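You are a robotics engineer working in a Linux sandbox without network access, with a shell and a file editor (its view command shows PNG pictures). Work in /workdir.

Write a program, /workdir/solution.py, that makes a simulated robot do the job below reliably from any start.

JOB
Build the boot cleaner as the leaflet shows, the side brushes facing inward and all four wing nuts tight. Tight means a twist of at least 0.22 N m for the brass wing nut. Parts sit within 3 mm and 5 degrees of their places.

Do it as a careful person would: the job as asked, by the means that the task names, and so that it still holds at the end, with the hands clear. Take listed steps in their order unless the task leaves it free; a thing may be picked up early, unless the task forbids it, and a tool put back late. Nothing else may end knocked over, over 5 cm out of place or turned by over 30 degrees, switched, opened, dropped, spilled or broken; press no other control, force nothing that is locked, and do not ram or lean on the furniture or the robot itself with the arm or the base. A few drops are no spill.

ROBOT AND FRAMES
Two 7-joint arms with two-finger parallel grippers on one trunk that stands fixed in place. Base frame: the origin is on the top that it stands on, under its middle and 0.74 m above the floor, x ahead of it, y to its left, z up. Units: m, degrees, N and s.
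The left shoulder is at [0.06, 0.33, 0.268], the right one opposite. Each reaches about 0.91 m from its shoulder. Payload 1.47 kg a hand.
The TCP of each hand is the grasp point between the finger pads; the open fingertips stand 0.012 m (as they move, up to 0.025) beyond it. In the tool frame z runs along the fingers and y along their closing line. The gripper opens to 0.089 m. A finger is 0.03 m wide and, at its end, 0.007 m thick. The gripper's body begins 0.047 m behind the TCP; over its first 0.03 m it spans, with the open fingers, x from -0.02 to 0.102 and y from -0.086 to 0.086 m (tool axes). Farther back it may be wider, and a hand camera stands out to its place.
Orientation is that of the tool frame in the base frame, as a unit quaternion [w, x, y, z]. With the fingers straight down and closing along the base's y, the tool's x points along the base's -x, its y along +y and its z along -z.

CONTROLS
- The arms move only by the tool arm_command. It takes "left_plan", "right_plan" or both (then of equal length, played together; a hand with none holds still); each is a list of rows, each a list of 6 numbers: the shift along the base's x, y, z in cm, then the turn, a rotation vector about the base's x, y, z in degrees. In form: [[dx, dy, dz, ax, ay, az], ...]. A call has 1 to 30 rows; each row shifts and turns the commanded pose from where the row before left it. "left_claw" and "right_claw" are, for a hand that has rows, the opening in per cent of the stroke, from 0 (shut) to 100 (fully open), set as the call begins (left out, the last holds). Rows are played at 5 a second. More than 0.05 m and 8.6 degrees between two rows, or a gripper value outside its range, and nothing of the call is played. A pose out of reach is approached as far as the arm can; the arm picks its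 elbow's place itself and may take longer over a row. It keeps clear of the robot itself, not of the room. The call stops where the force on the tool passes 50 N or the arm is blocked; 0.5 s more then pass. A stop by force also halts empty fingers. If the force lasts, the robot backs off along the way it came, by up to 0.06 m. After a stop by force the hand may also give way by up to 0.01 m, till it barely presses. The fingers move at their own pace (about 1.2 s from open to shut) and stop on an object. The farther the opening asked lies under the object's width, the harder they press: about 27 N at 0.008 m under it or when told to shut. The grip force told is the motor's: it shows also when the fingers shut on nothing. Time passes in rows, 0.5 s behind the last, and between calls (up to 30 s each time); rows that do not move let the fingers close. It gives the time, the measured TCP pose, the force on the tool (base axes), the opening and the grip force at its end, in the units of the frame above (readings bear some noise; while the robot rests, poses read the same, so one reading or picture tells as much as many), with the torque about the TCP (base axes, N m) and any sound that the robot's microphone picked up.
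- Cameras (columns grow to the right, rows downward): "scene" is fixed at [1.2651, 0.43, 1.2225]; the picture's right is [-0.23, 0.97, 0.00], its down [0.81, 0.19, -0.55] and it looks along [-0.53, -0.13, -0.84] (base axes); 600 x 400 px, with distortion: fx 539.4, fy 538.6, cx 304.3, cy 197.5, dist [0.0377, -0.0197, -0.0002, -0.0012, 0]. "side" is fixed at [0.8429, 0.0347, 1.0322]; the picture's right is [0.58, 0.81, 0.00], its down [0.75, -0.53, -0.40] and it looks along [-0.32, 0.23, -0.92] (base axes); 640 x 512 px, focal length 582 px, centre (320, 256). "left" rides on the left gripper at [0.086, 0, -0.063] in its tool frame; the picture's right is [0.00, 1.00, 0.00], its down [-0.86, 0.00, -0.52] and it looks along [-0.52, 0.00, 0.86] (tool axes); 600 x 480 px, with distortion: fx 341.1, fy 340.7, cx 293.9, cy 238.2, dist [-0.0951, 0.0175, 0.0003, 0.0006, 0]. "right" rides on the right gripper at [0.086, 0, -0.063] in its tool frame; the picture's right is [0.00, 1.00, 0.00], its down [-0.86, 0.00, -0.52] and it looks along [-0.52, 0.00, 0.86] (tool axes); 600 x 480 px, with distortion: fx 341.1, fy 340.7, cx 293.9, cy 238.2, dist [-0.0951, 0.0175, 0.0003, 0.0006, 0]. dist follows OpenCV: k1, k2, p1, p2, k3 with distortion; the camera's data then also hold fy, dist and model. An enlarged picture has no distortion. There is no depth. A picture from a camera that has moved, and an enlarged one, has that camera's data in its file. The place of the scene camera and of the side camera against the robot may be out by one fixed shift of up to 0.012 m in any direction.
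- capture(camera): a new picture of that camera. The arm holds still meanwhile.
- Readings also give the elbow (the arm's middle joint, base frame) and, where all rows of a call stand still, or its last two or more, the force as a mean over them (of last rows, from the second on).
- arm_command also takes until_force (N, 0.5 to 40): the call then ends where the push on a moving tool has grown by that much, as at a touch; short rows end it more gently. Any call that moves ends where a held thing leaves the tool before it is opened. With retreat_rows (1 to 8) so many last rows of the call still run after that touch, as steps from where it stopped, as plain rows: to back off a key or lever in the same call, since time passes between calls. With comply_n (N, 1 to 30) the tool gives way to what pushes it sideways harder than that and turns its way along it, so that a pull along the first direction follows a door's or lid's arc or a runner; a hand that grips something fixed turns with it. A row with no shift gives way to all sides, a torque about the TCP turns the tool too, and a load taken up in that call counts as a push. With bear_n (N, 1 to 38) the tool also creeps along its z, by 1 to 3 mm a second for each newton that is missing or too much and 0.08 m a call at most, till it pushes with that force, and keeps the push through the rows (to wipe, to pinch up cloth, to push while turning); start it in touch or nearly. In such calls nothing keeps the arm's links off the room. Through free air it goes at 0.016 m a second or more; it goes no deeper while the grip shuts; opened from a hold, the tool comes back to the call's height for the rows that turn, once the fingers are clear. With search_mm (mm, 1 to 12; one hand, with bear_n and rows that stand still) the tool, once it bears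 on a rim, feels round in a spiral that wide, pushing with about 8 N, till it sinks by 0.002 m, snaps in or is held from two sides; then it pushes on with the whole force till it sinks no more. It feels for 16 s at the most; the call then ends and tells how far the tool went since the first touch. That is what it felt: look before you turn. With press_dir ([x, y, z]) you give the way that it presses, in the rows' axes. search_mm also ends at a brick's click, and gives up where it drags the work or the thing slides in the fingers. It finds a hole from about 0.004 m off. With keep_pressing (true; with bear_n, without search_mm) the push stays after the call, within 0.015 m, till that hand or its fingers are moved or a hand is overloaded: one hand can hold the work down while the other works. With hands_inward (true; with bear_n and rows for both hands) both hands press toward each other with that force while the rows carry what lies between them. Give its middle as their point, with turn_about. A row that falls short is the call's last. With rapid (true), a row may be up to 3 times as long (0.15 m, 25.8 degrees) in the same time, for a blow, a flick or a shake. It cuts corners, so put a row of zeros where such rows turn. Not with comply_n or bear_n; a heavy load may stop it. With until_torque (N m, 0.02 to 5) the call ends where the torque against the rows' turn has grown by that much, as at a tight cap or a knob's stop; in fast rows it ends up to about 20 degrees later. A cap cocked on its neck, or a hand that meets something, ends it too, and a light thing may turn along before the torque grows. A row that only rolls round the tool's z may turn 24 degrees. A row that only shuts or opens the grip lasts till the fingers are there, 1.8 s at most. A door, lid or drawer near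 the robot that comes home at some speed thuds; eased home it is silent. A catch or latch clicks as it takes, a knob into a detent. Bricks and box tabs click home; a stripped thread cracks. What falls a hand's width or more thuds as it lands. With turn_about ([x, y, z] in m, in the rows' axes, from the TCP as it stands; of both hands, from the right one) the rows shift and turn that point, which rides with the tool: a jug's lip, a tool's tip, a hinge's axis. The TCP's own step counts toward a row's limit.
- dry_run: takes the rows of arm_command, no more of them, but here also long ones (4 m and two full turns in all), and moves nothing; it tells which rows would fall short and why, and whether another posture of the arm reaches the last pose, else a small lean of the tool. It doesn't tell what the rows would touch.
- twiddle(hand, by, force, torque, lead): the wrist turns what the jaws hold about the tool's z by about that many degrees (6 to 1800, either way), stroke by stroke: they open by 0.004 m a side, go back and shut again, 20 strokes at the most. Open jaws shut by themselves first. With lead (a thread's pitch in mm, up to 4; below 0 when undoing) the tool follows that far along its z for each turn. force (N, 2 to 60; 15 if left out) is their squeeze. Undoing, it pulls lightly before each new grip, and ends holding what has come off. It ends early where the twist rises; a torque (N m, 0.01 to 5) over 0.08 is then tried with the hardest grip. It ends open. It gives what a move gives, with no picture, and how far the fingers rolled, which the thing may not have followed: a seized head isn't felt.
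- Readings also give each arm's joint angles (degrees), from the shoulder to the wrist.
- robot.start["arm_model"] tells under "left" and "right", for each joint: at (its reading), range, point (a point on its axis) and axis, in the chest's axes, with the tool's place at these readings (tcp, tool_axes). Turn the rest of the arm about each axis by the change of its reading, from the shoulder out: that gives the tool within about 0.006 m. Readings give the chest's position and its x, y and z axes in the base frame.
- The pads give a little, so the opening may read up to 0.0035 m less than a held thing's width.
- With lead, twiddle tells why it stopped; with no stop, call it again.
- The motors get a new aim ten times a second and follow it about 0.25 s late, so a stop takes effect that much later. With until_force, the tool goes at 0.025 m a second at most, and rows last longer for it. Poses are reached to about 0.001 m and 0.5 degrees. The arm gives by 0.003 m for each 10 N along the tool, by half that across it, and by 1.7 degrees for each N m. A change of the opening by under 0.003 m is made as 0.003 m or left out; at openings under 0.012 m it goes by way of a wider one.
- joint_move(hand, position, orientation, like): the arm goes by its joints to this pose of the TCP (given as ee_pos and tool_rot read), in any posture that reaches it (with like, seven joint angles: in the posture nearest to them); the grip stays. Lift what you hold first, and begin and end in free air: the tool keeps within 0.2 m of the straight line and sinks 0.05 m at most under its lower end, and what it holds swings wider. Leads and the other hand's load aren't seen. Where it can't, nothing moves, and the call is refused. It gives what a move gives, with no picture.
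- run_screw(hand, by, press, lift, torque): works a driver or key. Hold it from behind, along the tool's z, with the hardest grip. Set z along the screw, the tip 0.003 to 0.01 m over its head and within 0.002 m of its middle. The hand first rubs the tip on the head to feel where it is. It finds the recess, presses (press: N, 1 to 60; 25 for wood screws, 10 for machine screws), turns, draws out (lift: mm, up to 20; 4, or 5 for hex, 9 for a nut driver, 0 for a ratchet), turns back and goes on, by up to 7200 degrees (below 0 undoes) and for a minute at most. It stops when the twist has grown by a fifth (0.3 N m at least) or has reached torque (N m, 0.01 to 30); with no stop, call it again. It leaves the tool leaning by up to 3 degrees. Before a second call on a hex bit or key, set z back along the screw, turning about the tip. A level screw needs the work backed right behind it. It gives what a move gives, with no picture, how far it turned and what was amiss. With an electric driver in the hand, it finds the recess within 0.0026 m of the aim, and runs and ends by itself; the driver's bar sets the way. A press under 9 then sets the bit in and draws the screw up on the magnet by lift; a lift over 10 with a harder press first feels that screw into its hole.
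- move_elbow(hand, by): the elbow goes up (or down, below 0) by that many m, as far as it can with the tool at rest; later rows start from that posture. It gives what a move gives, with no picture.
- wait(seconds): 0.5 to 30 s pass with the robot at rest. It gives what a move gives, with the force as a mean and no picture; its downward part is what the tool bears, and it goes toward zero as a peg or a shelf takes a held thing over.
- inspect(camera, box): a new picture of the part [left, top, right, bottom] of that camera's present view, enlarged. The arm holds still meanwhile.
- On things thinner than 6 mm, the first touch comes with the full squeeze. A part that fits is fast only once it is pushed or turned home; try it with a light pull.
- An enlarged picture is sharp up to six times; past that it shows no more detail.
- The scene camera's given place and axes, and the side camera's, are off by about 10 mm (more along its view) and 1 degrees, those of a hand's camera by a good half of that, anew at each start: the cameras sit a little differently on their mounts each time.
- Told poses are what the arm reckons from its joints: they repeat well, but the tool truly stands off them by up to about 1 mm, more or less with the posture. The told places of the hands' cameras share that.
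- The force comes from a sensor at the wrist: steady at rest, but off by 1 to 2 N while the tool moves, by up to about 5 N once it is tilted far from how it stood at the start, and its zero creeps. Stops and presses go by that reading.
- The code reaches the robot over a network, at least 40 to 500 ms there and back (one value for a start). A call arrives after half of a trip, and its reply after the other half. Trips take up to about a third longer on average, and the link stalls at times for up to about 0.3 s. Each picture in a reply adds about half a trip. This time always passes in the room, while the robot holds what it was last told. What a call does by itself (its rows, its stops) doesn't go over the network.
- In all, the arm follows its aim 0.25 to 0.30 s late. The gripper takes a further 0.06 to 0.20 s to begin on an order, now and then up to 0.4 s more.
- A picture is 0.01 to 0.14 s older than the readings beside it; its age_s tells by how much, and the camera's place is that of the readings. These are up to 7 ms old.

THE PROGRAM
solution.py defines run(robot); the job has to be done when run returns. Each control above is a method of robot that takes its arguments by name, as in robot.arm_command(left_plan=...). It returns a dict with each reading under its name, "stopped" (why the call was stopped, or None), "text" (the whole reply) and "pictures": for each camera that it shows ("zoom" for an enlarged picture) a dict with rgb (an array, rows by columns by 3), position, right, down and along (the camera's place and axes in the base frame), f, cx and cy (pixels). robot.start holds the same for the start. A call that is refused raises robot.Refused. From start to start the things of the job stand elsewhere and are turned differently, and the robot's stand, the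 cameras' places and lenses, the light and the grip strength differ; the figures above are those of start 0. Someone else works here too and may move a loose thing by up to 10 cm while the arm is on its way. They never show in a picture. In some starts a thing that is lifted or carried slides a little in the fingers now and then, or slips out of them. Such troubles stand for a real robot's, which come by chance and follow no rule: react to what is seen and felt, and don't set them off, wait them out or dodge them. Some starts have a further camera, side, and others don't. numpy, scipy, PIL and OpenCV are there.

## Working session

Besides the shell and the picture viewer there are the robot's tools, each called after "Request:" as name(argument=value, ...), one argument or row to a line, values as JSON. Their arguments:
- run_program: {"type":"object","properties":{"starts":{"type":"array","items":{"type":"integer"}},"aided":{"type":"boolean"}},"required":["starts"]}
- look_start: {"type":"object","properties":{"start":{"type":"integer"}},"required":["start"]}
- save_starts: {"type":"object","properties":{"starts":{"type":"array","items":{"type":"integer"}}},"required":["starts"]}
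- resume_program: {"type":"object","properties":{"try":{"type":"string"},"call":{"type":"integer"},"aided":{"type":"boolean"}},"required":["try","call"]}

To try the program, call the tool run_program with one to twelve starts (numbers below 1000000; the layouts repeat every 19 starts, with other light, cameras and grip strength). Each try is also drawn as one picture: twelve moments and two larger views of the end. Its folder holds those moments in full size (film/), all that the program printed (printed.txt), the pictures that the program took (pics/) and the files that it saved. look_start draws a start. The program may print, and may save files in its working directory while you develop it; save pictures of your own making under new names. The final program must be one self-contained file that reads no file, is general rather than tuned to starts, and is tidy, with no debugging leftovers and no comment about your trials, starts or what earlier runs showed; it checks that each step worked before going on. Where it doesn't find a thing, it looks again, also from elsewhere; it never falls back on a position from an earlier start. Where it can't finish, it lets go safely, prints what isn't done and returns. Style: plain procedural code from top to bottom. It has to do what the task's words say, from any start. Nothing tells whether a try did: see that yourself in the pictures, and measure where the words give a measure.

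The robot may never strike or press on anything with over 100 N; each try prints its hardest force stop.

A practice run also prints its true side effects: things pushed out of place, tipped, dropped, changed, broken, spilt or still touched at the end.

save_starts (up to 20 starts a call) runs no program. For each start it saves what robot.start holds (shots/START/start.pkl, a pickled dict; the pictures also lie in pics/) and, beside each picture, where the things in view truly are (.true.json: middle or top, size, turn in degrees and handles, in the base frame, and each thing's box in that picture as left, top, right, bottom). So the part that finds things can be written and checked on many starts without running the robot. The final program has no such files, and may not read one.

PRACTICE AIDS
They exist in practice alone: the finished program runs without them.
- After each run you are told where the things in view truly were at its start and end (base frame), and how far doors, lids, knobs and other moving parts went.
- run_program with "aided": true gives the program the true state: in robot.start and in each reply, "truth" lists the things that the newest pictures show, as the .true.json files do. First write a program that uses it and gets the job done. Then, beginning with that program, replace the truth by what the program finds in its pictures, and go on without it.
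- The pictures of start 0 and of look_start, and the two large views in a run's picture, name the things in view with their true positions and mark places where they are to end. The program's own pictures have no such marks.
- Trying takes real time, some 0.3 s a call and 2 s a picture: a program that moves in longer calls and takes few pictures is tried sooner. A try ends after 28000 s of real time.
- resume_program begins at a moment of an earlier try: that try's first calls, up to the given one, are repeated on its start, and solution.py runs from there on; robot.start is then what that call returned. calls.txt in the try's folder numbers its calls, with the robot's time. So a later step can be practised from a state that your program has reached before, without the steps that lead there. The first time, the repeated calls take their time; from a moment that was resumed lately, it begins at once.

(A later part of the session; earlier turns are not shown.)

Request:
run_program(
  starts=[191,196,198,200,202,204,208,4021,12345,50213,90210,731904],
)

```text
start 191: the program ran to its end; ended at 1908 s after 1080 calls; force stops 0; side effects: none; picture: runs/051_start191/film.png
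truly, at the start (base frame, m): sole brush middle [0.385, 0.223, 0.03], turned 45.0 degrees; sole brush middle [0.342, 0.179, 0.03], turned 45.0 degrees; sole brush middle [0.654, 0.491, 0.03], turned 45.0 degrees; sole brush middle [0.698, 0.535, 0.03], turned 45.0 degrees; side brush middle [0.291, 0.128, 0.029], turned 45.0 degrees; top rail middle [0.243, 0.08, 0.021], turned 45.0 degrees; side brush middle [0.749, 0.586, 0.029], turned -135.0 degrees; top rail middle [0.797, 0.634, 0.021], turned 45.0 degrees; spacer sleeve middle [0.421, 0.091, 0.034], turned 37.0 degrees; spacer sleeve middle [0.385, 0.031, 0.034], turned 44.0 degrees; spacer sleeve middle [0.742, 0.403, 0.034], turned 91.0 degrees; spacer sleeve middle [0.808, 0.436, 0.034], turned 23.0 degrees; brass wing nut middle [0.683, 0.211, 0.009], turned 142.0 degrees; brass wing nut middle [0.644, 0.173, 0.008], turned -65.0 degrees; brass wing nut middle [0.702, 0.262, 0.017], turned 98.0 degrees; brass wing nut middle [0.541, 0.127, 0.017], turned 104.0 degrees
truly, at the end (base frame, m): sole brush middle [0.513, 0.329, 0.038], turned 45.0 degrees; sole brush middle [0.478, 0.294, 0.038], turned 45.0 degrees; sole brush middle [0.549, 0.365, 0.038], turned 45.0 degrees; sole brush middle [0.584, 0.4, 0.038], turned 45.0 degrees; side brush middle [0.458, 0.273, 0.087], turned 45.0 degrees; top rail middle [0.448, 0.263, 0.111], turned 45.0 degrees; side brush middle [0.604, 0.421, 0.087], turned -135.0 degrees; top rail middle [0.614, 0.431, 0.111], turned 45.0 degrees; spacer sleeve middle [0.482, 0.227, 0.042], turned -11.0 degrees; spacer sleeve middle [0.411, 0.299, 0.042], turned 115.0 degrees; spacer sleeve middle [0.649, 0.395, 0.042], turned 133.0 degrees; spacer sleeve middle [0.579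, 0.465, 0.042], turned -66.0 degrees; brass wing nut middle [0.411, 0.299, 0.126], turned 155.0 degrees; brass wing nut middle [0.649, 0.395, 0.126], turned 163.0 degrees; brass wing nut middle [0.482, 0.228, 0.126], turned 133.0 degrees; brass wing nut middle [0.578, 0.466, 0.126], turned 175.0 degrees
The boot cleaner is built and its wing nuts are tight.

start 196: the program ran to its end; ended at 1700 s after 878 calls; force stops 0; side effects: none; picture: runs/051_start196/film.png
truly, at the start (base frame, m): sole brush middle [0.279, 0.187, 0.03], turned 45.0 degrees; sole brush middle [0.235, 0.144, 0.03], turned 45.0 degrees; sole brush middle [0.548, 0.456, 0.03], turned 45.0 degrees; sole brush middle [0.592, 0.5, 0.03], turned 45.0 degrees; side brush middle [0.185, 0.093, 0.029], turned 45.0 degrees; top rail middle [0.136, 0.045, 0.021], turned 45.0 degrees; side brush middle [0.643, 0.551, 0.029], turned -135.0 degrees; top rail middle [0.691, 0.599, 0.021], turned 45.0 degrees; spacer sleeve middle [0.39, 0.107, 0.034], turned -46.0 degrees; spacer sleeve middle [0.51, 0.203, 0.034], turned -59.0 degrees; spacer sleeve middle [0.636, 0.388, 0.034], turned -62.0 degrees; spacer sleeve middle [0.686, 0.403, 0.034], turned 45.0 degrees; brass wing nut middle [0.57, 0.187, 0.017], turned -179.0 degrees; brass wing nut middle [0.467, 0.132, 0.017], turned 133.0 degrees; brass wing nut middle [0.714, 0.441, 0.017], turned 161.0 degrees; brass wing nut middle [0.643, 0.262, 0.017], turned 149.0 degrees
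truly, at the end (base frame, m): sole brush middle [0.409, 0.294, 0.038], turned 45.0 degrees; sole brush middle [0.373, 0.258, 0.038], turned 45.0 degrees; sole brush middle [0.444, 0.329, 0.038], turned 45.0 degrees; sole brush middle [0.479, 0.364, 0.038], turned 45.0 degrees; side brush middle [0.352, 0.237, 0.087], turned 44.0 degrees; top rail middle [0.342, 0.227, 0.111], turned 44.0 degrees; side brush middle [0.5, 0.385, 0.087], turned -135.0 degrees; top rail middle [0.51, 0.394, 0.111], turned 45.0 degrees; spacer sleeve middle [0.307, 0.263, 0.042], turned -7.0 degrees; spacer sleeve middle [0.378, 0.193, 0.042], turned -77.0 degrees; spacer sleeve middle [0.544, 0.36, 0.042], turned -71.0 degrees; spacer sleeve middle [0.473, 0.43, 0.042], turned 87.0 degrees; brass wing nut middle [0.473, 0.43, 0.126], turned 139.0 degrees; brass wing nut middle [0.544, 0.359, 0.126], turned 160.0 degrees; brass wing nut middle [0.306, 0.263, 0.126], turned 138.0 degrees; brass wing nut middle [0.377, 0.192, 0.126], turned 137.0 degrees
The boot cleaner is built and its wing nuts are tight.

start 198: the program ran to its end; ended at 3154 s after 1985 calls; force stops 0; side effects: none; picture: runs/051_start198/film.png
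truly, at the start (base frame, m): sole brush middle [0.385, 0.223, 0.03], turned 45.0 degrees; sole brush middle [0.342, 0.179, 0.03], turned 45.0 degrees; sole brush middle [0.654, 0.491, 0.03], turned 45.0 degrees; sole brush middle [0.698, 0.535, 0.03], turned 45.0 degrees; side brush middle [0.291, 0.128, 0.029], turned 45.0 degrees; top rail middle [0.243, 0.08, 0.021], turned 45.0 degrees; side brush middle [0.675, 0.637, 0.029], turned -136.0 degrees; top rail middle [0.797, 0.634, 0.021], turned 45.0 degrees; spacer sleeve middle [0.682, 0.31, 0.034], turned 109.0 degrees; spacer sleeve middle [0.397, 0.08, 0.034], turned 27.0 degrees; spacer sleeve middle [0.744, 0.372, 0.034], turned -29.0 degrees; spacer sleeve middle [0.796, 0.488, 0.034], turned -49.0 degrees; brass wing nut middle [0.377, -0.012, 0.017], turned 2.0 degrees; brass wing nut middle [0.753, 0.313, 0.017], turned -17.0 degrees; brass wing nut middle [0.714, 0.258, 0.017], turned -58.0 degrees; brass wing nut middle [0.826, 0.37, 0.017], turned 105.0 degrees
truly, at the end (base frame, m): sole brush middle [0.513, 0.33, 0.038], turned 45.0 degrees; sole brush middle [0.478, 0.294, 0.038], turned 45.0 degrees; sole brush middle [0.549, 0.365, 0.038], turned 45.0 degrees; sole brush middle [0.584, 0.4, 0.038], turned 45.0 degrees; side brush middle [0.458, 0.273, 0.087], turned 45.0 degrees; top rail middle [0.448, 0.263, 0.111], turned 44.0 degrees; side brush middle [0.604, 0.421, 0.087], turned -135.0 degrees; top rail middle [0.615, 0.431, 0.111], turned 45.0 degrees; spacer sleeve middle [0.65, 0.394, 0.042], turned 141.0 degrees; spacer sleeve middle [0.483, 0.229, 0.042], turned 14.0 degrees; spacer sleeve middle [0.579, 0.465, 0.042], turned -5.0 degrees; spacer sleeve middle [0.412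, 0.299, 0.042], turned -1.0 degrees; brass wing nut middle [0.412, 0.299, 0.126], turned 153.0 degrees; brass wing nut middle [0.483, 0.228, 0.126], turned -33.0 degrees; brass wing nut middle [0.65, 0.395, 0.126], turned -23.0 degrees; brass wing nut middle [0.579, 0.465, 0.126], turned 175.0 degrees
The boot cleaner is built and its wing nuts are tight.

start 200: the program ran to its end; ended at 1834 s after 1130 calls; force stops 0; side effects: none; picture: runs/051_start200/film.png
truly, at the start (base frame, m): sole brush middle [0.385, 0.223, 0.03], turned 45.0 degrees; sole brush middle [0.342, 0.179, 0.03], turned 45.0 degrees; sole brush middle [0.654, 0.491, 0.03], turned 45.0 degrees; sole brush middle [0.698, 0.535, 0.03], turned 45.0 degrees; side brush middle [0.291, 0.128, 0.029], turned 45.0 degrees; top rail middle [0.243, 0.08, 0.021], turned 45.0 degrees; side brush middle [0.749, 0.586, 0.029], turned -135.0 degrees; top rail middle [0.797, 0.634, 0.021], turned 45.0 degrees; spacer sleeve middle [0.404, 0.041, 0.034], turned -149.0 degrees; spacer sleeve middle [0.44, 0.115, 0.034], turned 97.0 degrees; spacer sleeve middle [0.681, 0.343, 0.034], turned 162.0 degrees; spacer sleeve middle [0.766, 0.442, 0.034], turned 125.0 degrees; brass wing nut middle [0.67, 0.274, 0.017], turned 12.0 degrees; brass wing nut middle [0.535, 0.129, 0.017], turned 24.0 degrees; brass wing nut middle [0.841, 0.464, 0.017], turned -58.0 degrees; brass wing nut middle [0.749, 0.302, 0.017], turned -152.0 degrees
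truly, at the end (base frame, m): sole brush middle [0.513, 0.329, 0.038], turned 45.0 degrees; sole brush middle [0.478, 0.294, 0.038], turned 45.0 degrees; sole brush middle [0.549, 0.364, 0.038], turned 45.0 degrees; sole brush middle [0.583, 0.4, 0.038], turned 45.0 degrees; side brush middle [0.458, 0.273, 0.087], turned 45.0 degrees; top rail middle [0.448, 0.263, 0.111], turned 45.0 degrees; side brush middle [0.605, 0.42, 0.087], turned -135.0 degrees; top rail middle [0.615, 0.43, 0.111], turned -135.0 degrees; spacer sleeve middle [0.411, 0.299, 0.042], turned 150.0 degrees; spacer sleeve middle [0.482, 0.228, 0.042], turned 106.0 degrees; spacer sleeve middle [0.65, 0.395, 0.042], turned -159.0 degrees; spacer sleeve middle [0.579, 0.466, 0.042], turned 151.0 degrees; brass wing nut middle [0.482, 0.228, 0.126], turned 146.0 degrees; brass wing nut middle [0.412, 0.299, 0.126], turned 126.0 degrees; brass wing nut middle [0.578, 0.466, 0.126], turned -19.0 degrees; brass wing nut middle [0.649, 0.395, 0.126], turned 160.0 degrees
The boot cleaner is built and its wing nuts are tight.

start 202: the program ran to its end; ended at 2193 s after 1381 calls; force stops 0; side effects: none; picture: runs/051_start202/film.png
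truly, at the start (base frame, m): sole brush middle [0.397, 0.184, 0.03], turned -134.0 degrees; sole brush middle [0.342, 0.179, 0.03], turned 45.0 degrees; sole brush middle [0.654, 0.491, 0.03], turned 45.0 degrees; sole brush middle [0.698, 0.535, 0.03], turned 45.0 degrees; side brush middle [0.291, 0.128, 0.029], turned 45.0 degrees; top rail middle [0.243, 0.08, 0.021], turned 45.0 degrees; side brush middle [0.825, 0.504, 0.029], turned -133.0 degrees; top rail middle [0.797, 0.634, 0.021], turned 45.0 degrees; spacer sleeve middle [0.54, 0.199, 0.034], turned -65.0 degrees; spacer sleeve middle [0.599, 0.241, 0.034], turned 22.0 degrees; spacer sleeve middle [0.716, 0.362, 0.034], turned -167.0 degrees; spacer sleeve middle [0.68, 0.325, 0.034], turned -46.0 degrees; brass wing nut middle [0.609, 0.169, 0.017], turned 94.0 degrees; brass wing nut middle [0.424, 0.005, 0.017], turned -171.0 degrees; brass wing nut middle [0.794, 0.363, 0.017], turned -147.0 degrees; brass wing nut middle [0.697, 0.225, 0.009], turned 169.0 degrees
truly, at the end (base frame, m): sole brush middle [0.513, 0.327, 0.038], turned -135.0 degrees; sole brush middle [0.477, 0.291, 0.038], turned 45.0 degrees; sole brush middle [0.547, 0.363, 0.038], turned 45.0 degrees; sole brush middle [0.583, 0.398, 0.038], turned 45.0 degrees; side brush middle [0.457, 0.271, 0.087], turned 45.0 degrees; top rail middle [0.447, 0.261, 0.111], turned 45.0 degrees; side brush middle [0.605, 0.419, 0.087], turned -135.0 degrees; top rail middle [0.614, 0.429, 0.111], turned -135.0 degrees; spacer sleeve middle [0.412, 0.296, 0.042], turned -143.0 degrees; spacer sleeve middle [0.483, 0.227, 0.042], turned -7.0 degrees; spacer sleeve middle [0.578, 0.464, 0.042], turned -98.0 degrees; spacer sleeve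 middle [0.649, 0.393, 0.042], turned -78.0 degrees; brass wing nut middle [0.482, 0.226, 0.126], turned 147.0 degrees; brass wing nut middle [0.649, 0.394, 0.126], turned 164.0 degrees; brass wing nut middle [0.578, 0.464, 0.126], turned -3.0 degrees; brass wing nut middle [0.411, 0.297, 0.126], turned 150.0 degrees
The boot cleaner is built and its wing nuts are tight.

start 204: the program ran to its end; ended at 1761 s after 968 calls; force stops 0; side effects: none; picture: runs/051_start204/film.png
truly, at the start (base frame, m): sole brush middle [0.315, 0.223, 0.03], turned 45.0 degrees; sole brush middle [0.271, 0.179, 0.03], turned 45.0 degrees; sole brush middle [0.583, 0.491, 0.03], turned 45.0 degrees; sole brush middle [0.627, 0.535, 0.03], turned 45.0 degrees; side brush middle [0.22, 0.128, 0.029], turned 45.0 degrees; top rail middle [0.172, 0.08, 0.021], turned 45.0 degrees; side brush middle [0.678, 0.586, 0.029], turned -135.0 degrees; top rail middle [0.726, 0.634, 0.021], turned 45.0 degrees; spacer sleeve middle [0.433, 0.165, 0.034], turned 66.0 degrees; spacer sleeve middle [0.353, 0.087, 0.034], turned 152.0 degrees; spacer sleeve middle [0.679, 0.396, 0.034], turned 45.0 degrees; spacer sleeve middle [0.721, 0.465, 0.034], turned -144.0 degrees; brass wing nut middle [0.386, 0.0, 0.017], turned 177.0 degrees; brass wing nut middle [0.27, -0.004, 0.017], turned -49.0 degrees; brass wing nut middle [0.618, 0.255, 0.017], turned 115.0 degrees; brass wing nut middle [0.786, 0.53, 0.017], turned 168.0 degrees
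truly, at the end (base frame, m): sole brush middle [0.442, 0.328, 0.038], turned 45.0 degrees; sole brush middle [0.407, 0.292, 0.038], turned 45.0 degrees; sole brush middle [0.477, 0.363, 0.038], turned 45.0 degrees; sole brush middle [0.513, 0.398, 0.038], turned 45.0 degrees; side brush middle [0.387, 0.272, 0.087], turned 45.0 degrees; top rail middle [0.377, 0.262, 0.111], turned 45.0 degrees; side brush middle [0.534, 0.42, 0.087], turned -135.0 degrees; top rail middle [0.544, 0.429, 0.111], turned 45.0 degrees; spacer sleeve middle [0.412, 0.227, 0.042], turned 59.0 degrees; spacer sleeve middle [0.34, 0.298, 0.042], turned -149.0 degrees; spacer sleeve middle [0.579, 0.394, 0.042], turned 20.0 degrees; spacer sleeve middle [0.508, 0.465, 0.042], turned 123.0 degrees; brass wing nut middle [0.411, 0.227, 0.126], turned 144.0 degrees; brass wing nut middle [0.341, 0.298, 0.126], turned 150.0 degrees; brass wing nut middle [0.578, 0.394, 0.126], turned 168.0 degrees; brass wing nut middle [0.508, 0.465, 0.126], turned -4.0 degrees
The boot cleaner is built and its wing nuts are tight.

start 208: the program ran to its end; ended at 1803 s after 971 calls; force stops 0; side effects: none; picture: runs/051_start208/film.png
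truly, at the start (base frame, m): sole brush middle [0.315, 0.223, 0.03], turned 45.0 degrees; sole brush middle [0.271, 0.179, 0.03], turned 45.0 degrees; sole brush middle [0.583, 0.491, 0.03], turned 45.0 degrees; sole brush middle [0.627, 0.535, 0.03], turned 45.0 degrees; side brush middle [0.22, 0.128, 0.029], turned 45.0 degrees; top rail middle [0.172, 0.08, 0.021], turned 45.0 degrees; side brush middle [0.623, 0.639, 0.029], turned -127.0 degrees; top rail middle [0.726, 0.634, 0.021], turned 45.0 degrees; spacer sleeve middle [0.32, 0.042, 0.034], turned -137.0 degrees; spacer sleeve middle [0.392, 0.136, 0.034], turned 99.0 degrees; spacer sleeve middle [0.645, 0.383, 0.034], turned 35.0 degrees; spacer sleeve middle [0.684, 0.418, 0.034], turned -112.0 degrees; brass wing nut middle [0.463, 0.114, 0.017], turned 89.0 degrees; brass wing nut middle [0.441, 0.046, 0.01], turned -124.0 degrees; brass wing nut middle [0.79, 0.463, 0.017], turned 179.0 degrees; brass wing nut middle [0.554, 0.173, 0.017], turned -7.0 degrees
truly, at the end (base frame, m): sole brush middle [0.44, 0.329, 0.038], turned 45.0 degrees; sole brush middle [0.406, 0.294, 0.038], turned 45.0 degrees; sole brush middle [0.477, 0.364, 0.038], turned 45.0 degrees; sole brush middle [0.511, 0.4, 0.038], turned 45.0 degrees; side brush middle [0.386, 0.273, 0.087], turned 45.0 degrees; top rail middle [0.376, 0.263, 0.111], turned 45.0 degrees; side brush middle [0.533, 0.42, 0.087], turned -135.0 degrees; top rail middle [0.543, 0.43, 0.111], turned 45.0 degrees; spacer sleeve middle [0.34, 0.299, 0.042], turned -48.0 degrees; spacer sleeve middle [0.411, 0.228, 0.042], turned 172.0 degrees; spacer sleeve middle [0.577, 0.395, 0.042], turned 37.0 degrees; spacer sleeve middle [0.506,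 0.466, 0.042], turned -141.0 degrees; brass wing nut middle [0.411, 0.228, 0.126], turned -38.0 degrees; brass wing nut middle [0.34, 0.299, 0.126], turned 140.0 degrees; brass wing nut middle [0.507, 0.466, 0.126], turned -32.0 degrees; brass wing nut middle [0.577, 0.395, 0.126], turned 166.0 degrees
The boot cleaner is built and its wing nuts are tight.

start 4021: the program ran to its end; ended at 1784 s after 1098 calls; force stops 0; side effects: none; picture: runs/051_start4021/film.png
truly, at the start (base frame, m): sole brush middle [0.397, 0.184, 0.03], turned -134.0 degrees; sole brush middle [0.342, 0.179, 0.03], turned 45.0 degrees; sole brush middle [0.654, 0.491, 0.03], turned 45.0 degrees; sole brush middle [0.698, 0.535, 0.03], turned 45.0 degrees; side brush middle [0.291, 0.128, 0.029], turned 45.0 degrees; top rail middle [0.243, 0.08, 0.021], turned 45.0 degrees; side brush middle [0.825, 0.504, 0.029], turned -133.0 degrees; top rail middle [0.797, 0.634, 0.021], turned 45.0 degrees; spacer sleeve middle [0.54, 0.199, 0.034], turned -65.0 degrees; spacer sleeve middle [0.599, 0.241, 0.034], turned 22.0 degrees; spacer sleeve middle [0.716, 0.362, 0.034], turned -167.0 degrees; spacer sleeve middle [0.68, 0.325, 0.034], turned -46.0 degrees; brass wing nut middle [0.609, 0.169, 0.017], turned 94.0 degrees; brass wing nut middle [0.424, 0.005, 0.017], turned -171.0 degrees; brass wing nut middle [0.794, 0.363, 0.017], turned -147.0 degrees; brass wing nut middle [0.697, 0.225, 0.009], turned 169.0 degrees
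truly, at the end (base frame, m): sole brush middle [0.514, 0.328, 0.038], turned -135.0 degrees; sole brush middle [0.479, 0.292, 0.038], turned 46.0 degrees; sole brush middle [0.55, 0.363, 0.038], turned 45.0 degrees; sole brush middle [0.584, 0.399, 0.038], turned 46.0 degrees; side brush middle [0.459, 0.272, 0.087], turned 45.0 degrees; top rail middle [0.448, 0.262, 0.111], turned 45.0 degrees; side brush middle [0.605, 0.42, 0.087], turned -135.0 degrees; top rail middle [0.615, 0.43, 0.111], turned -135.0 degrees; spacer sleeve middle [0.412, 0.298, 0.042], turned -25.0 degrees; spacer sleeve middle [0.483, 0.227, 0.042], turned 17.0 degrees; spacer sleeve middle [0.578, 0.464, 0.042], turned -94.0 degrees; spacer sleeve middle [0.65, 0.394, 0.042], turned -71.0 degrees; brass wing nut middle [0.483, 0.227, 0.126], turned 146.0 degrees; brass wing nut middle [0.579, 0.465, 0.126], turned 155.0 degrees; brass wing nut middle [0.65, 0.394, 0.126], turned 140.0 degrees; brass wing nut middle [0.412, 0.297, 0.126], turned 109.0 degrees
The boot cleaner is built and its wing nuts are tight.

start 12345: the program ran to its end; ended at 1580 s after 943 calls; force stops 0; side effects: none; picture: runs/051_start12345/film.png
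truly, at the start (base frame, m): sole brush middle [0.315, 0.223, 0.03], turned 45.0 degrees; sole brush middle [0.271, 0.179, 0.03], turned 45.0 degrees; sole brush middle [0.583, 0.491, 0.03], turned 45.0 degrees; sole brush middle [0.627, 0.535, 0.03], turned 45.0 degrees; side brush middle [0.22, 0.128, 0.029], turned 45.0 degrees; top rail middle [0.172, 0.08, 0.021], turned 45.0 degrees; side brush middle [0.678, 0.586, 0.029], turned -135.0 degrees; top rail middle [0.726, 0.634, 0.021], turned 45.0 degrees; spacer sleeve middle [0.433, 0.165, 0.034], turned 66.0 degrees; spacer sleeve middle [0.353, 0.087, 0.034], turned 152.0 degrees; spacer sleeve middle [0.679, 0.396, 0.034], turned 45.0 degrees; spacer sleeve middle [0.721, 0.465, 0.034], turned -144.0 degrees; brass wing nut middle [0.386, 0.0, 0.017], turned 177.0 degrees; brass wing nut middle [0.27, -0.004, 0.017], turned -49.0 degrees; brass wing nut middle [0.618, 0.255, 0.017], turned 115.0 degrees; brass wing nut middle [0.786, 0.53, 0.017], turned 168.0 degrees
truly, at the end (base frame, m): sole brush middle [0.441, 0.328, 0.038], turned 45.0 degrees; sole brush middle [0.407, 0.293, 0.038], turned 45.0 degrees; sole brush middle [0.476, 0.364, 0.038], turned 45.0 degrees; sole brush middle [0.512, 0.398, 0.038], turned 45.0 degrees; side brush middle [0.386, 0.272, 0.087], turned 45.0 degrees; top rail middle [0.376, 0.262, 0.111], turned 45.0 degrees; side brush middle [0.533, 0.42, 0.087], turned -135.0 degrees; top rail middle [0.543, 0.43, 0.111], turned 45.0 degrees; spacer sleeve middle [0.411, 0.227, 0.042], turned 61.0 degrees; spacer sleeve middle [0.34, 0.298, 0.042], turned -127.0 degrees; spacer sleeve middle [0.578, 0.395, 0.042], turned 86.0 degrees; spacer sleeve middle [0.507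, 0.465, 0.042], turned -103.0 degrees; brass wing nut middle [0.411, 0.227, 0.126], turned 142.0 degrees; brass wing nut middle [0.34, 0.298, 0.126], turned 138.0 degrees; brass wing nut middle [0.578, 0.394, 0.126], turned 150.0 degrees; brass wing nut middle [0.507, 0.465, 0.126], turned 173.0 degrees
The boot cleaner is built and its wing nuts are tight.

start 50213: the program ran to its end; ended at 1582 s after 961 calls; force stops 0; side effects: none; picture: runs/051_start50213/film.png
truly, at the start (base frame, m): sole brush middle [0.385, 0.223, 0.03], turned 45.0 degrees; sole brush middle [0.342, 0.179, 0.03], turned 45.0 degrees; sole brush middle [0.654, 0.491, 0.03], turned 45.0 degrees; sole brush middle [0.698, 0.535, 0.03], turned 45.0 degrees; side brush middle [0.291, 0.128, 0.029], turned 45.0 degrees; top rail middle [0.243, 0.08, 0.021], turned 45.0 degrees; side brush middle [0.696, 0.648, 0.029], turned -137.0 degrees; top rail middle [0.797, 0.634, 0.021], turned 45.0 degrees; spacer sleeve middle [0.434, 0.12, 0.034], turned -83.0 degrees; spacer sleeve middle [0.376, 0.051, 0.034], turned 28.0 degrees; spacer sleeve middle [0.709, 0.4, 0.034], turned -90.0 degrees; spacer sleeve middle [0.615, 0.277, 0.034], turned 45.0 degrees; brass wing nut middle [0.646, 0.235, 0.017], turned 135.0 degrees; brass wing nut middle [0.421, 0.001, 0.017], turned -138.0 degrees; brass wing nut middle [0.786, 0.309, 0.011], turned -99.0 degrees; brass wing nut middle [0.626, 0.162, 0.01], turned -121.0 degrees
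truly, at the end (base frame, m): sole brush middle [0.514, 0.329, 0.038], turned 45.0 degrees; sole brush middle [0.478, 0.294, 0.038], turned 45.0 degrees; sole brush middle [0.55, 0.364, 0.038], turned 45.0 degrees; sole brush middle [0.585, 0.399, 0.038], turned 45.0 degrees; side brush middle [0.458, 0.273, 0.087], turned 45.0 degrees; top rail middle [0.448, 0.263, 0.111], turned 45.0 degrees; side brush middle [0.606, 0.42, 0.087], turned -135.0 degrees; top rail middle [0.616, 0.43, 0.111], turned -135.0 degrees; spacer sleeve middle [0.483, 0.228, 0.042], turned -82.0 degrees; spacer sleeve middle [0.412, 0.298, 0.042], turned 86.0 degrees; spacer sleeve middle [0.58, 0.465, 0.042], turned -22.0 degrees; spacer sleeve middle [0.65, 0.394, 0.042], turned 64.0 degrees; brass wing nut middle [0.483, 0.228, 0.126], turned 145.0 degrees; brass wing nut middle [0.65, 0.395, 0.126], turned 159.0 degrees; brass wing nut middle [0.579, 0.465, 0.126], turned -11.0 degrees; brass wing nut middle [0.412, 0.298, 0.126], turned 151.0 degrees
The boot cleaner is built and its wing nuts are tight.

start 90210: the program ran to its end; ended at 1523 s after 970 calls; force stops 0; side effects: none; picture: runs/051_start90210/film.png
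truly, at the start (base frame, m): sole brush middle [0.35, 0.258, 0.03], turned 45.0 degrees; sole brush middle [0.306, 0.214, 0.03], turned 45.0 degrees; sole brush middle [0.619, 0.527, 0.03], turned 45.0 degrees; sole brush middle [0.663, 0.571, 0.03], turned 45.0 degrees; side brush middle [0.255, 0.163, 0.029], turned 45.0 degrees; top rail middle [0.207, 0.115, 0.021], turned 45.0 degrees; side brush middle [0.659, 0.672, 0.029], turned -133.0 degrees; top rail middle [0.762, 0.67, 0.021], turned 45.0 degrees; spacer sleeve middle [0.445, 0.163, 0.034], turned 45.0 degrees; spacer sleeve middle [0.368, 0.065, 0.034], turned 55.0 degrees; spacer sleeve middle [0.684, 0.449, 0.034], turned -65.0 degrees; spacer sleeve middle [0.705, 0.408, 0.034], turned -114.0 degrees; brass wing nut middle [0.509, 0.128, 0.017], turned -13.0 degrees; brass wing nut middle [0.28, 0.025, 0.017], turned 10.0 degrees; brass wing nut middle [0.587, 0.242, 0.017], turned -37.0 degrees; brass wing nut middle [0.732, 0.318, 0.008], turned -7.0 degrees
truly, at the end (base frame, m): sole brush middle [0.478, 0.363, 0.038], turned 45.0 degrees; sole brush middle [0.443, 0.327, 0.038], turned 45.0 degrees; sole brush middle [0.513, 0.398, 0.038], turned 45.0 degrees; sole brush middle [0.548, 0.433, 0.038], turned 45.0 degrees; side brush middle [0.422, 0.308, 0.087], turned 45.0 degrees; top rail middle [0.412, 0.297, 0.111], turned 45.0 degrees; side brush middle [0.569, 0.454, 0.087], turned -135.0 degrees; top rail middle [0.579, 0.464, 0.111], turned -135.0 degrees; spacer sleeve middle [0.447, 0.262, 0.042], turned 32.0 degrees; spacer sleeve middle [0.376, 0.333, 0.042], turned 130.0 degrees; spacer sleeve middle [0.614, 0.429, 0.042], turned -123.0 degrees; spacer sleeve middle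 [0.543, 0.499, 0.042], turned -91.0 degrees; brass wing nut middle [0.376, 0.333, 0.126], turned 159.0 degrees; brass wing nut middle [0.614, 0.429, 0.126], turned 156.0 degrees; brass wing nut middle [0.447, 0.262, 0.126], turned -34.0 degrees; brass wing nut middle [0.543, 0.5, 0.126], turned 174.0 degrees
The boot cleaner is built and its wing nuts are tight.

start 731904: the program ran to its end; ended at 1723 s after 920 calls; force stops 0; side effects: none; picture: runs/051_start731904/film.png
truly, at the start (base frame, m): sole brush middle [0.385, 0.223, 0.03], turned 45.0 degrees; sole brush middle [0.342, 0.179, 0.03], turned 45.0 degrees; sole brush middle [0.654, 0.491, 0.03], turned 45.0 degrees; sole brush middle [0.698, 0.535, 0.03], turned 45.0 degrees; side brush middle [0.291, 0.128, 0.029], turned 45.0 degrees; top rail middle [0.243, 0.08, 0.021], turned 45.0 degrees; side brush middle [0.749, 0.586, 0.029], turned -135.0 degrees; top rail middle [0.797, 0.634, 0.021], turned 45.0 degrees; spacer sleeve middle [0.5, 0.122, 0.034], turned 179.0 degrees; spacer sleeve middle [0.57, 0.216, 0.034], turned 129.0 degrees; spacer sleeve middle [0.679, 0.301, 0.034], turned 88.0 degrees; spacer sleeve middle [0.798, 0.477, 0.034], turned 102.0 degrees; brass wing nut middle [0.394, -0.002, 0.017], turned -161.0 degrees; brass wing nut middle [0.544, 0.163, 0.02], turned 45.0 degrees; brass wing nut middle [0.646, 0.167, 0.008], turned -38.0 degrees; brass wing nut middle [0.672, 0.219, 0.017], turned 91.0 degrees
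truly, at the end (base frame, m): sole brush middle [0.511, 0.329, 0.038], turned 45.0 degrees; sole brush middle [0.476, 0.293, 0.038], turned 44.0 degrees; sole brush middle [0.548, 0.364, 0.038], turned 45.0 degrees; sole brush middle [0.583, 0.399, 0.038], turned 45.0 degrees; side brush middle [0.457, 0.273, 0.087], turned 45.0 degrees; top rail middle [0.446, 0.263, 0.111], turned 45.0 degrees; side brush middle [0.605, 0.42, 0.087], turned -135.0 degrees; top rail middle [0.614, 0.43, 0.111], turned -135.0 degrees; spacer sleeve middle [0.411, 0.298, 0.042], turned -140.0 degrees; spacer sleeve middle [0.481, 0.227, 0.042], turned 125.0 degrees; spacer sleeve middle [0.649, 0.394, 0.042], turned 106.0 degrees; spacer sleeve middle [0.579, 0.465, 0.042], turned 127.0 degrees; brass wing nut middle [0.578, 0.465, 0.126], turned -6.0 degrees; brass wing nut middle [0.411, 0.299, 0.126], turned 137.0 degrees; brass wing nut middle [0.649, 0.394, 0.126], turned 147.0 degrees; brass wing nut middle [0.481, 0.228, 0.126], turned 140.0 degrees
The boot cleaner is built and its wing nuts are tight.
```

```bash
cd /workdir; md5sum solution.py runs/051_start198/solution.py; ls runs/051_start198/pics/*.png | wc -l; grep -c . runs/051_start198/calls.txt; awk '{$1="";$2="";$3=""; print}' runs/051_start198/calls.txt | cut -c1-60 | sort | uniq -c | sort -rn | head; for r in runs/051_*; do echo -n "$r: "; ls $r/pics/*.png | wc -l; done
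```

```text
31563c411b78f02c338b7d3e584ece66  solution.py
31563c411b78f02c338b7d3e584ece66  runs/051_start198/solution.py
189
1985
   1622    arm_command
    185    capture
    178    move_elbow
runs/051_start12345: 99
runs/051_start191: 106
runs/051_start196: 91
runs/051_start198: 189
runs/051_start200: 115
runs/051_start202: 132
runs/051_start204: 97
runs/051_start208: 98
runs/051_start4021: 107
runs/051_start50213: 96
runs/051_start731904: 96
runs/051_start90210: 97
```

View /workdir/runs/051_start198/film.png

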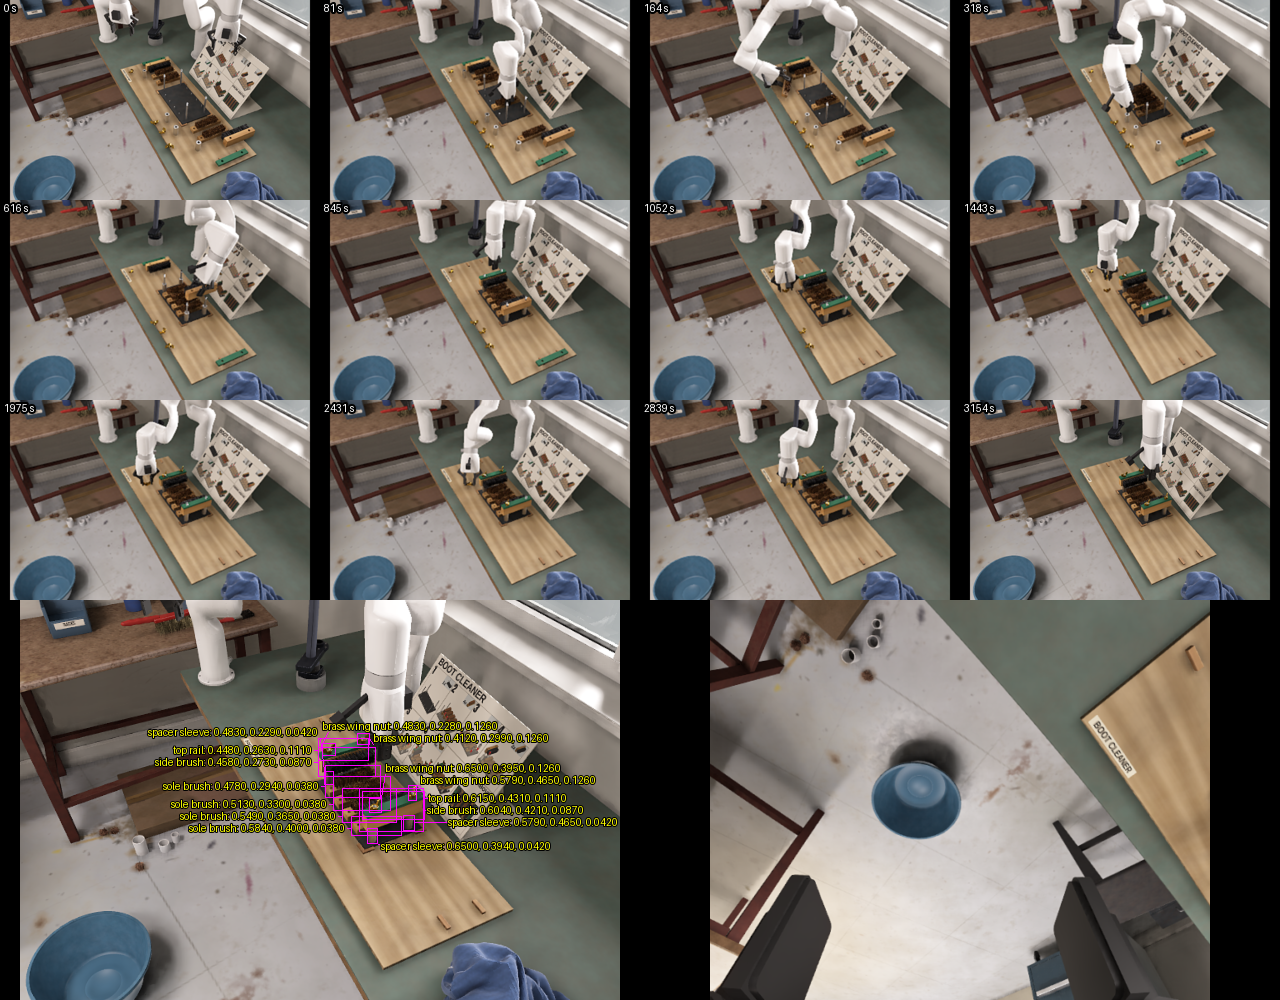

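```bash
cd /workdir && md5sum solution.py && wc -l solution.py && ls runs | tail -30 && ls runs/051_start198 && cat runs/051_start198/printed.txt | head -40 && wc -l runs/051_start198/calls.txt
```

```text
31563c411b78f02c338b7d3e584ece66  solution.py
1645 solution.py
044_start176
045_start178
046_start188
047_start173
048_start181
049_start186
050_start190
050_start192
050_start193
050_start194
050_start195
050_start197
050_start199
050_start201
050_start203
050_start205
050_start206
050_start207
051_start12345
051_start191
051_start196
051_start198
051_start200
051_start202
051_start204
051_start208
051_start4021
051_start50213
051_start731904
051_start90210
calls.txt
film
film.png
pics
printed.txt
solution.py
The boot cleaner is built and its wing nuts are tight.
1985 runs/051_start198/calls.txt
```

```bash
cd /workdir && ls src dev && wc -l src/* && cat dev/build.sh && for d in runs/051_*; do echo "$d: $(tail -1 $d/calls.txt | cut -c1-60) | $(cat $d/printed.txt | head -5 | tr '\n' ' ' | cut -c1-200)"; done
```

```text
dev:
base.py
build.sh
data.py
ed.py
hooks.py
lay.py
m1.py
m2.py
m3.py
m4.py
resume.py
rl.py
show.py
tools.py

src:
a_geom.py
b_model.py
c_cam.py
d_move.py
e_see.py
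f_find.py
g_plan.py
h_handle.py
i_nuts.py
   81 src/a_geom.py
  145 src/b_model.py
   60 src/c_cam.py
   96 src/d_move.py
  117 src/e_see.py
  413 src/f_find.py
  314 src/g_plan.py
  327 src/h_handle.py
   95 src/i_nuts.py
 1648 total
#!/bin/bash
cd /workdir
if [ "$1" = final ]; then cat src/*.py | grep -v '"dbg' > solution.py; else cat src/*.py dev/hooks.py > solution.py; fi
python -c "
import ast,sys; ast.parse(open('solution.py').read())"; python -m pyflakes solution.py 2>/dev/null; wc -l solution.py
runs/051_start12345: 943 1579.6 s arm_command | The boot cleaner is built and its wing nuts are tight. 
runs/051_start191: 1080 1908.1 s arm_command | The boot cleaner is built and its wing nuts are tight. 
runs/051_start196: 878 1699.9 s arm_command | The boot cleaner is built and its wing nuts are tight. 
runs/051_start198: 1985 3154.2 s arm_command | The boot cleaner is built and its wing nuts are tight. 
runs/051_start200: 1130 1834.1 s arm_command | The boot cleaner is built and its wing nuts are tight. 
runs/051_start202: 1381 2192.8 s arm_command | The boot cleaner is built and its wing nuts are tight. 
runs/051_start204: 968 1760.7 s arm_command | The boot cleaner is built and its wing nuts are tight. 
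runs/051_start208: 971 1803.1 s arm_command | The boot cleaner is built and its wing nuts are tight. 
runs/051_start4021: 1098 1783.7 s arm_command | The boot cleaner is built and its wing nuts are tight. 
runs/051_start50213: 961 1581.7 s arm_command | The boot cleaner is built and its wing nuts are tight. 
runs/051_start731904: 920 1722.6 s arm_command | The boot cleaner is built and its wing nuts are tight. 
runs/051_start90210: 970 1522.9 s arm_command | The boot cleaner is built and its wing nuts are tight. 
```

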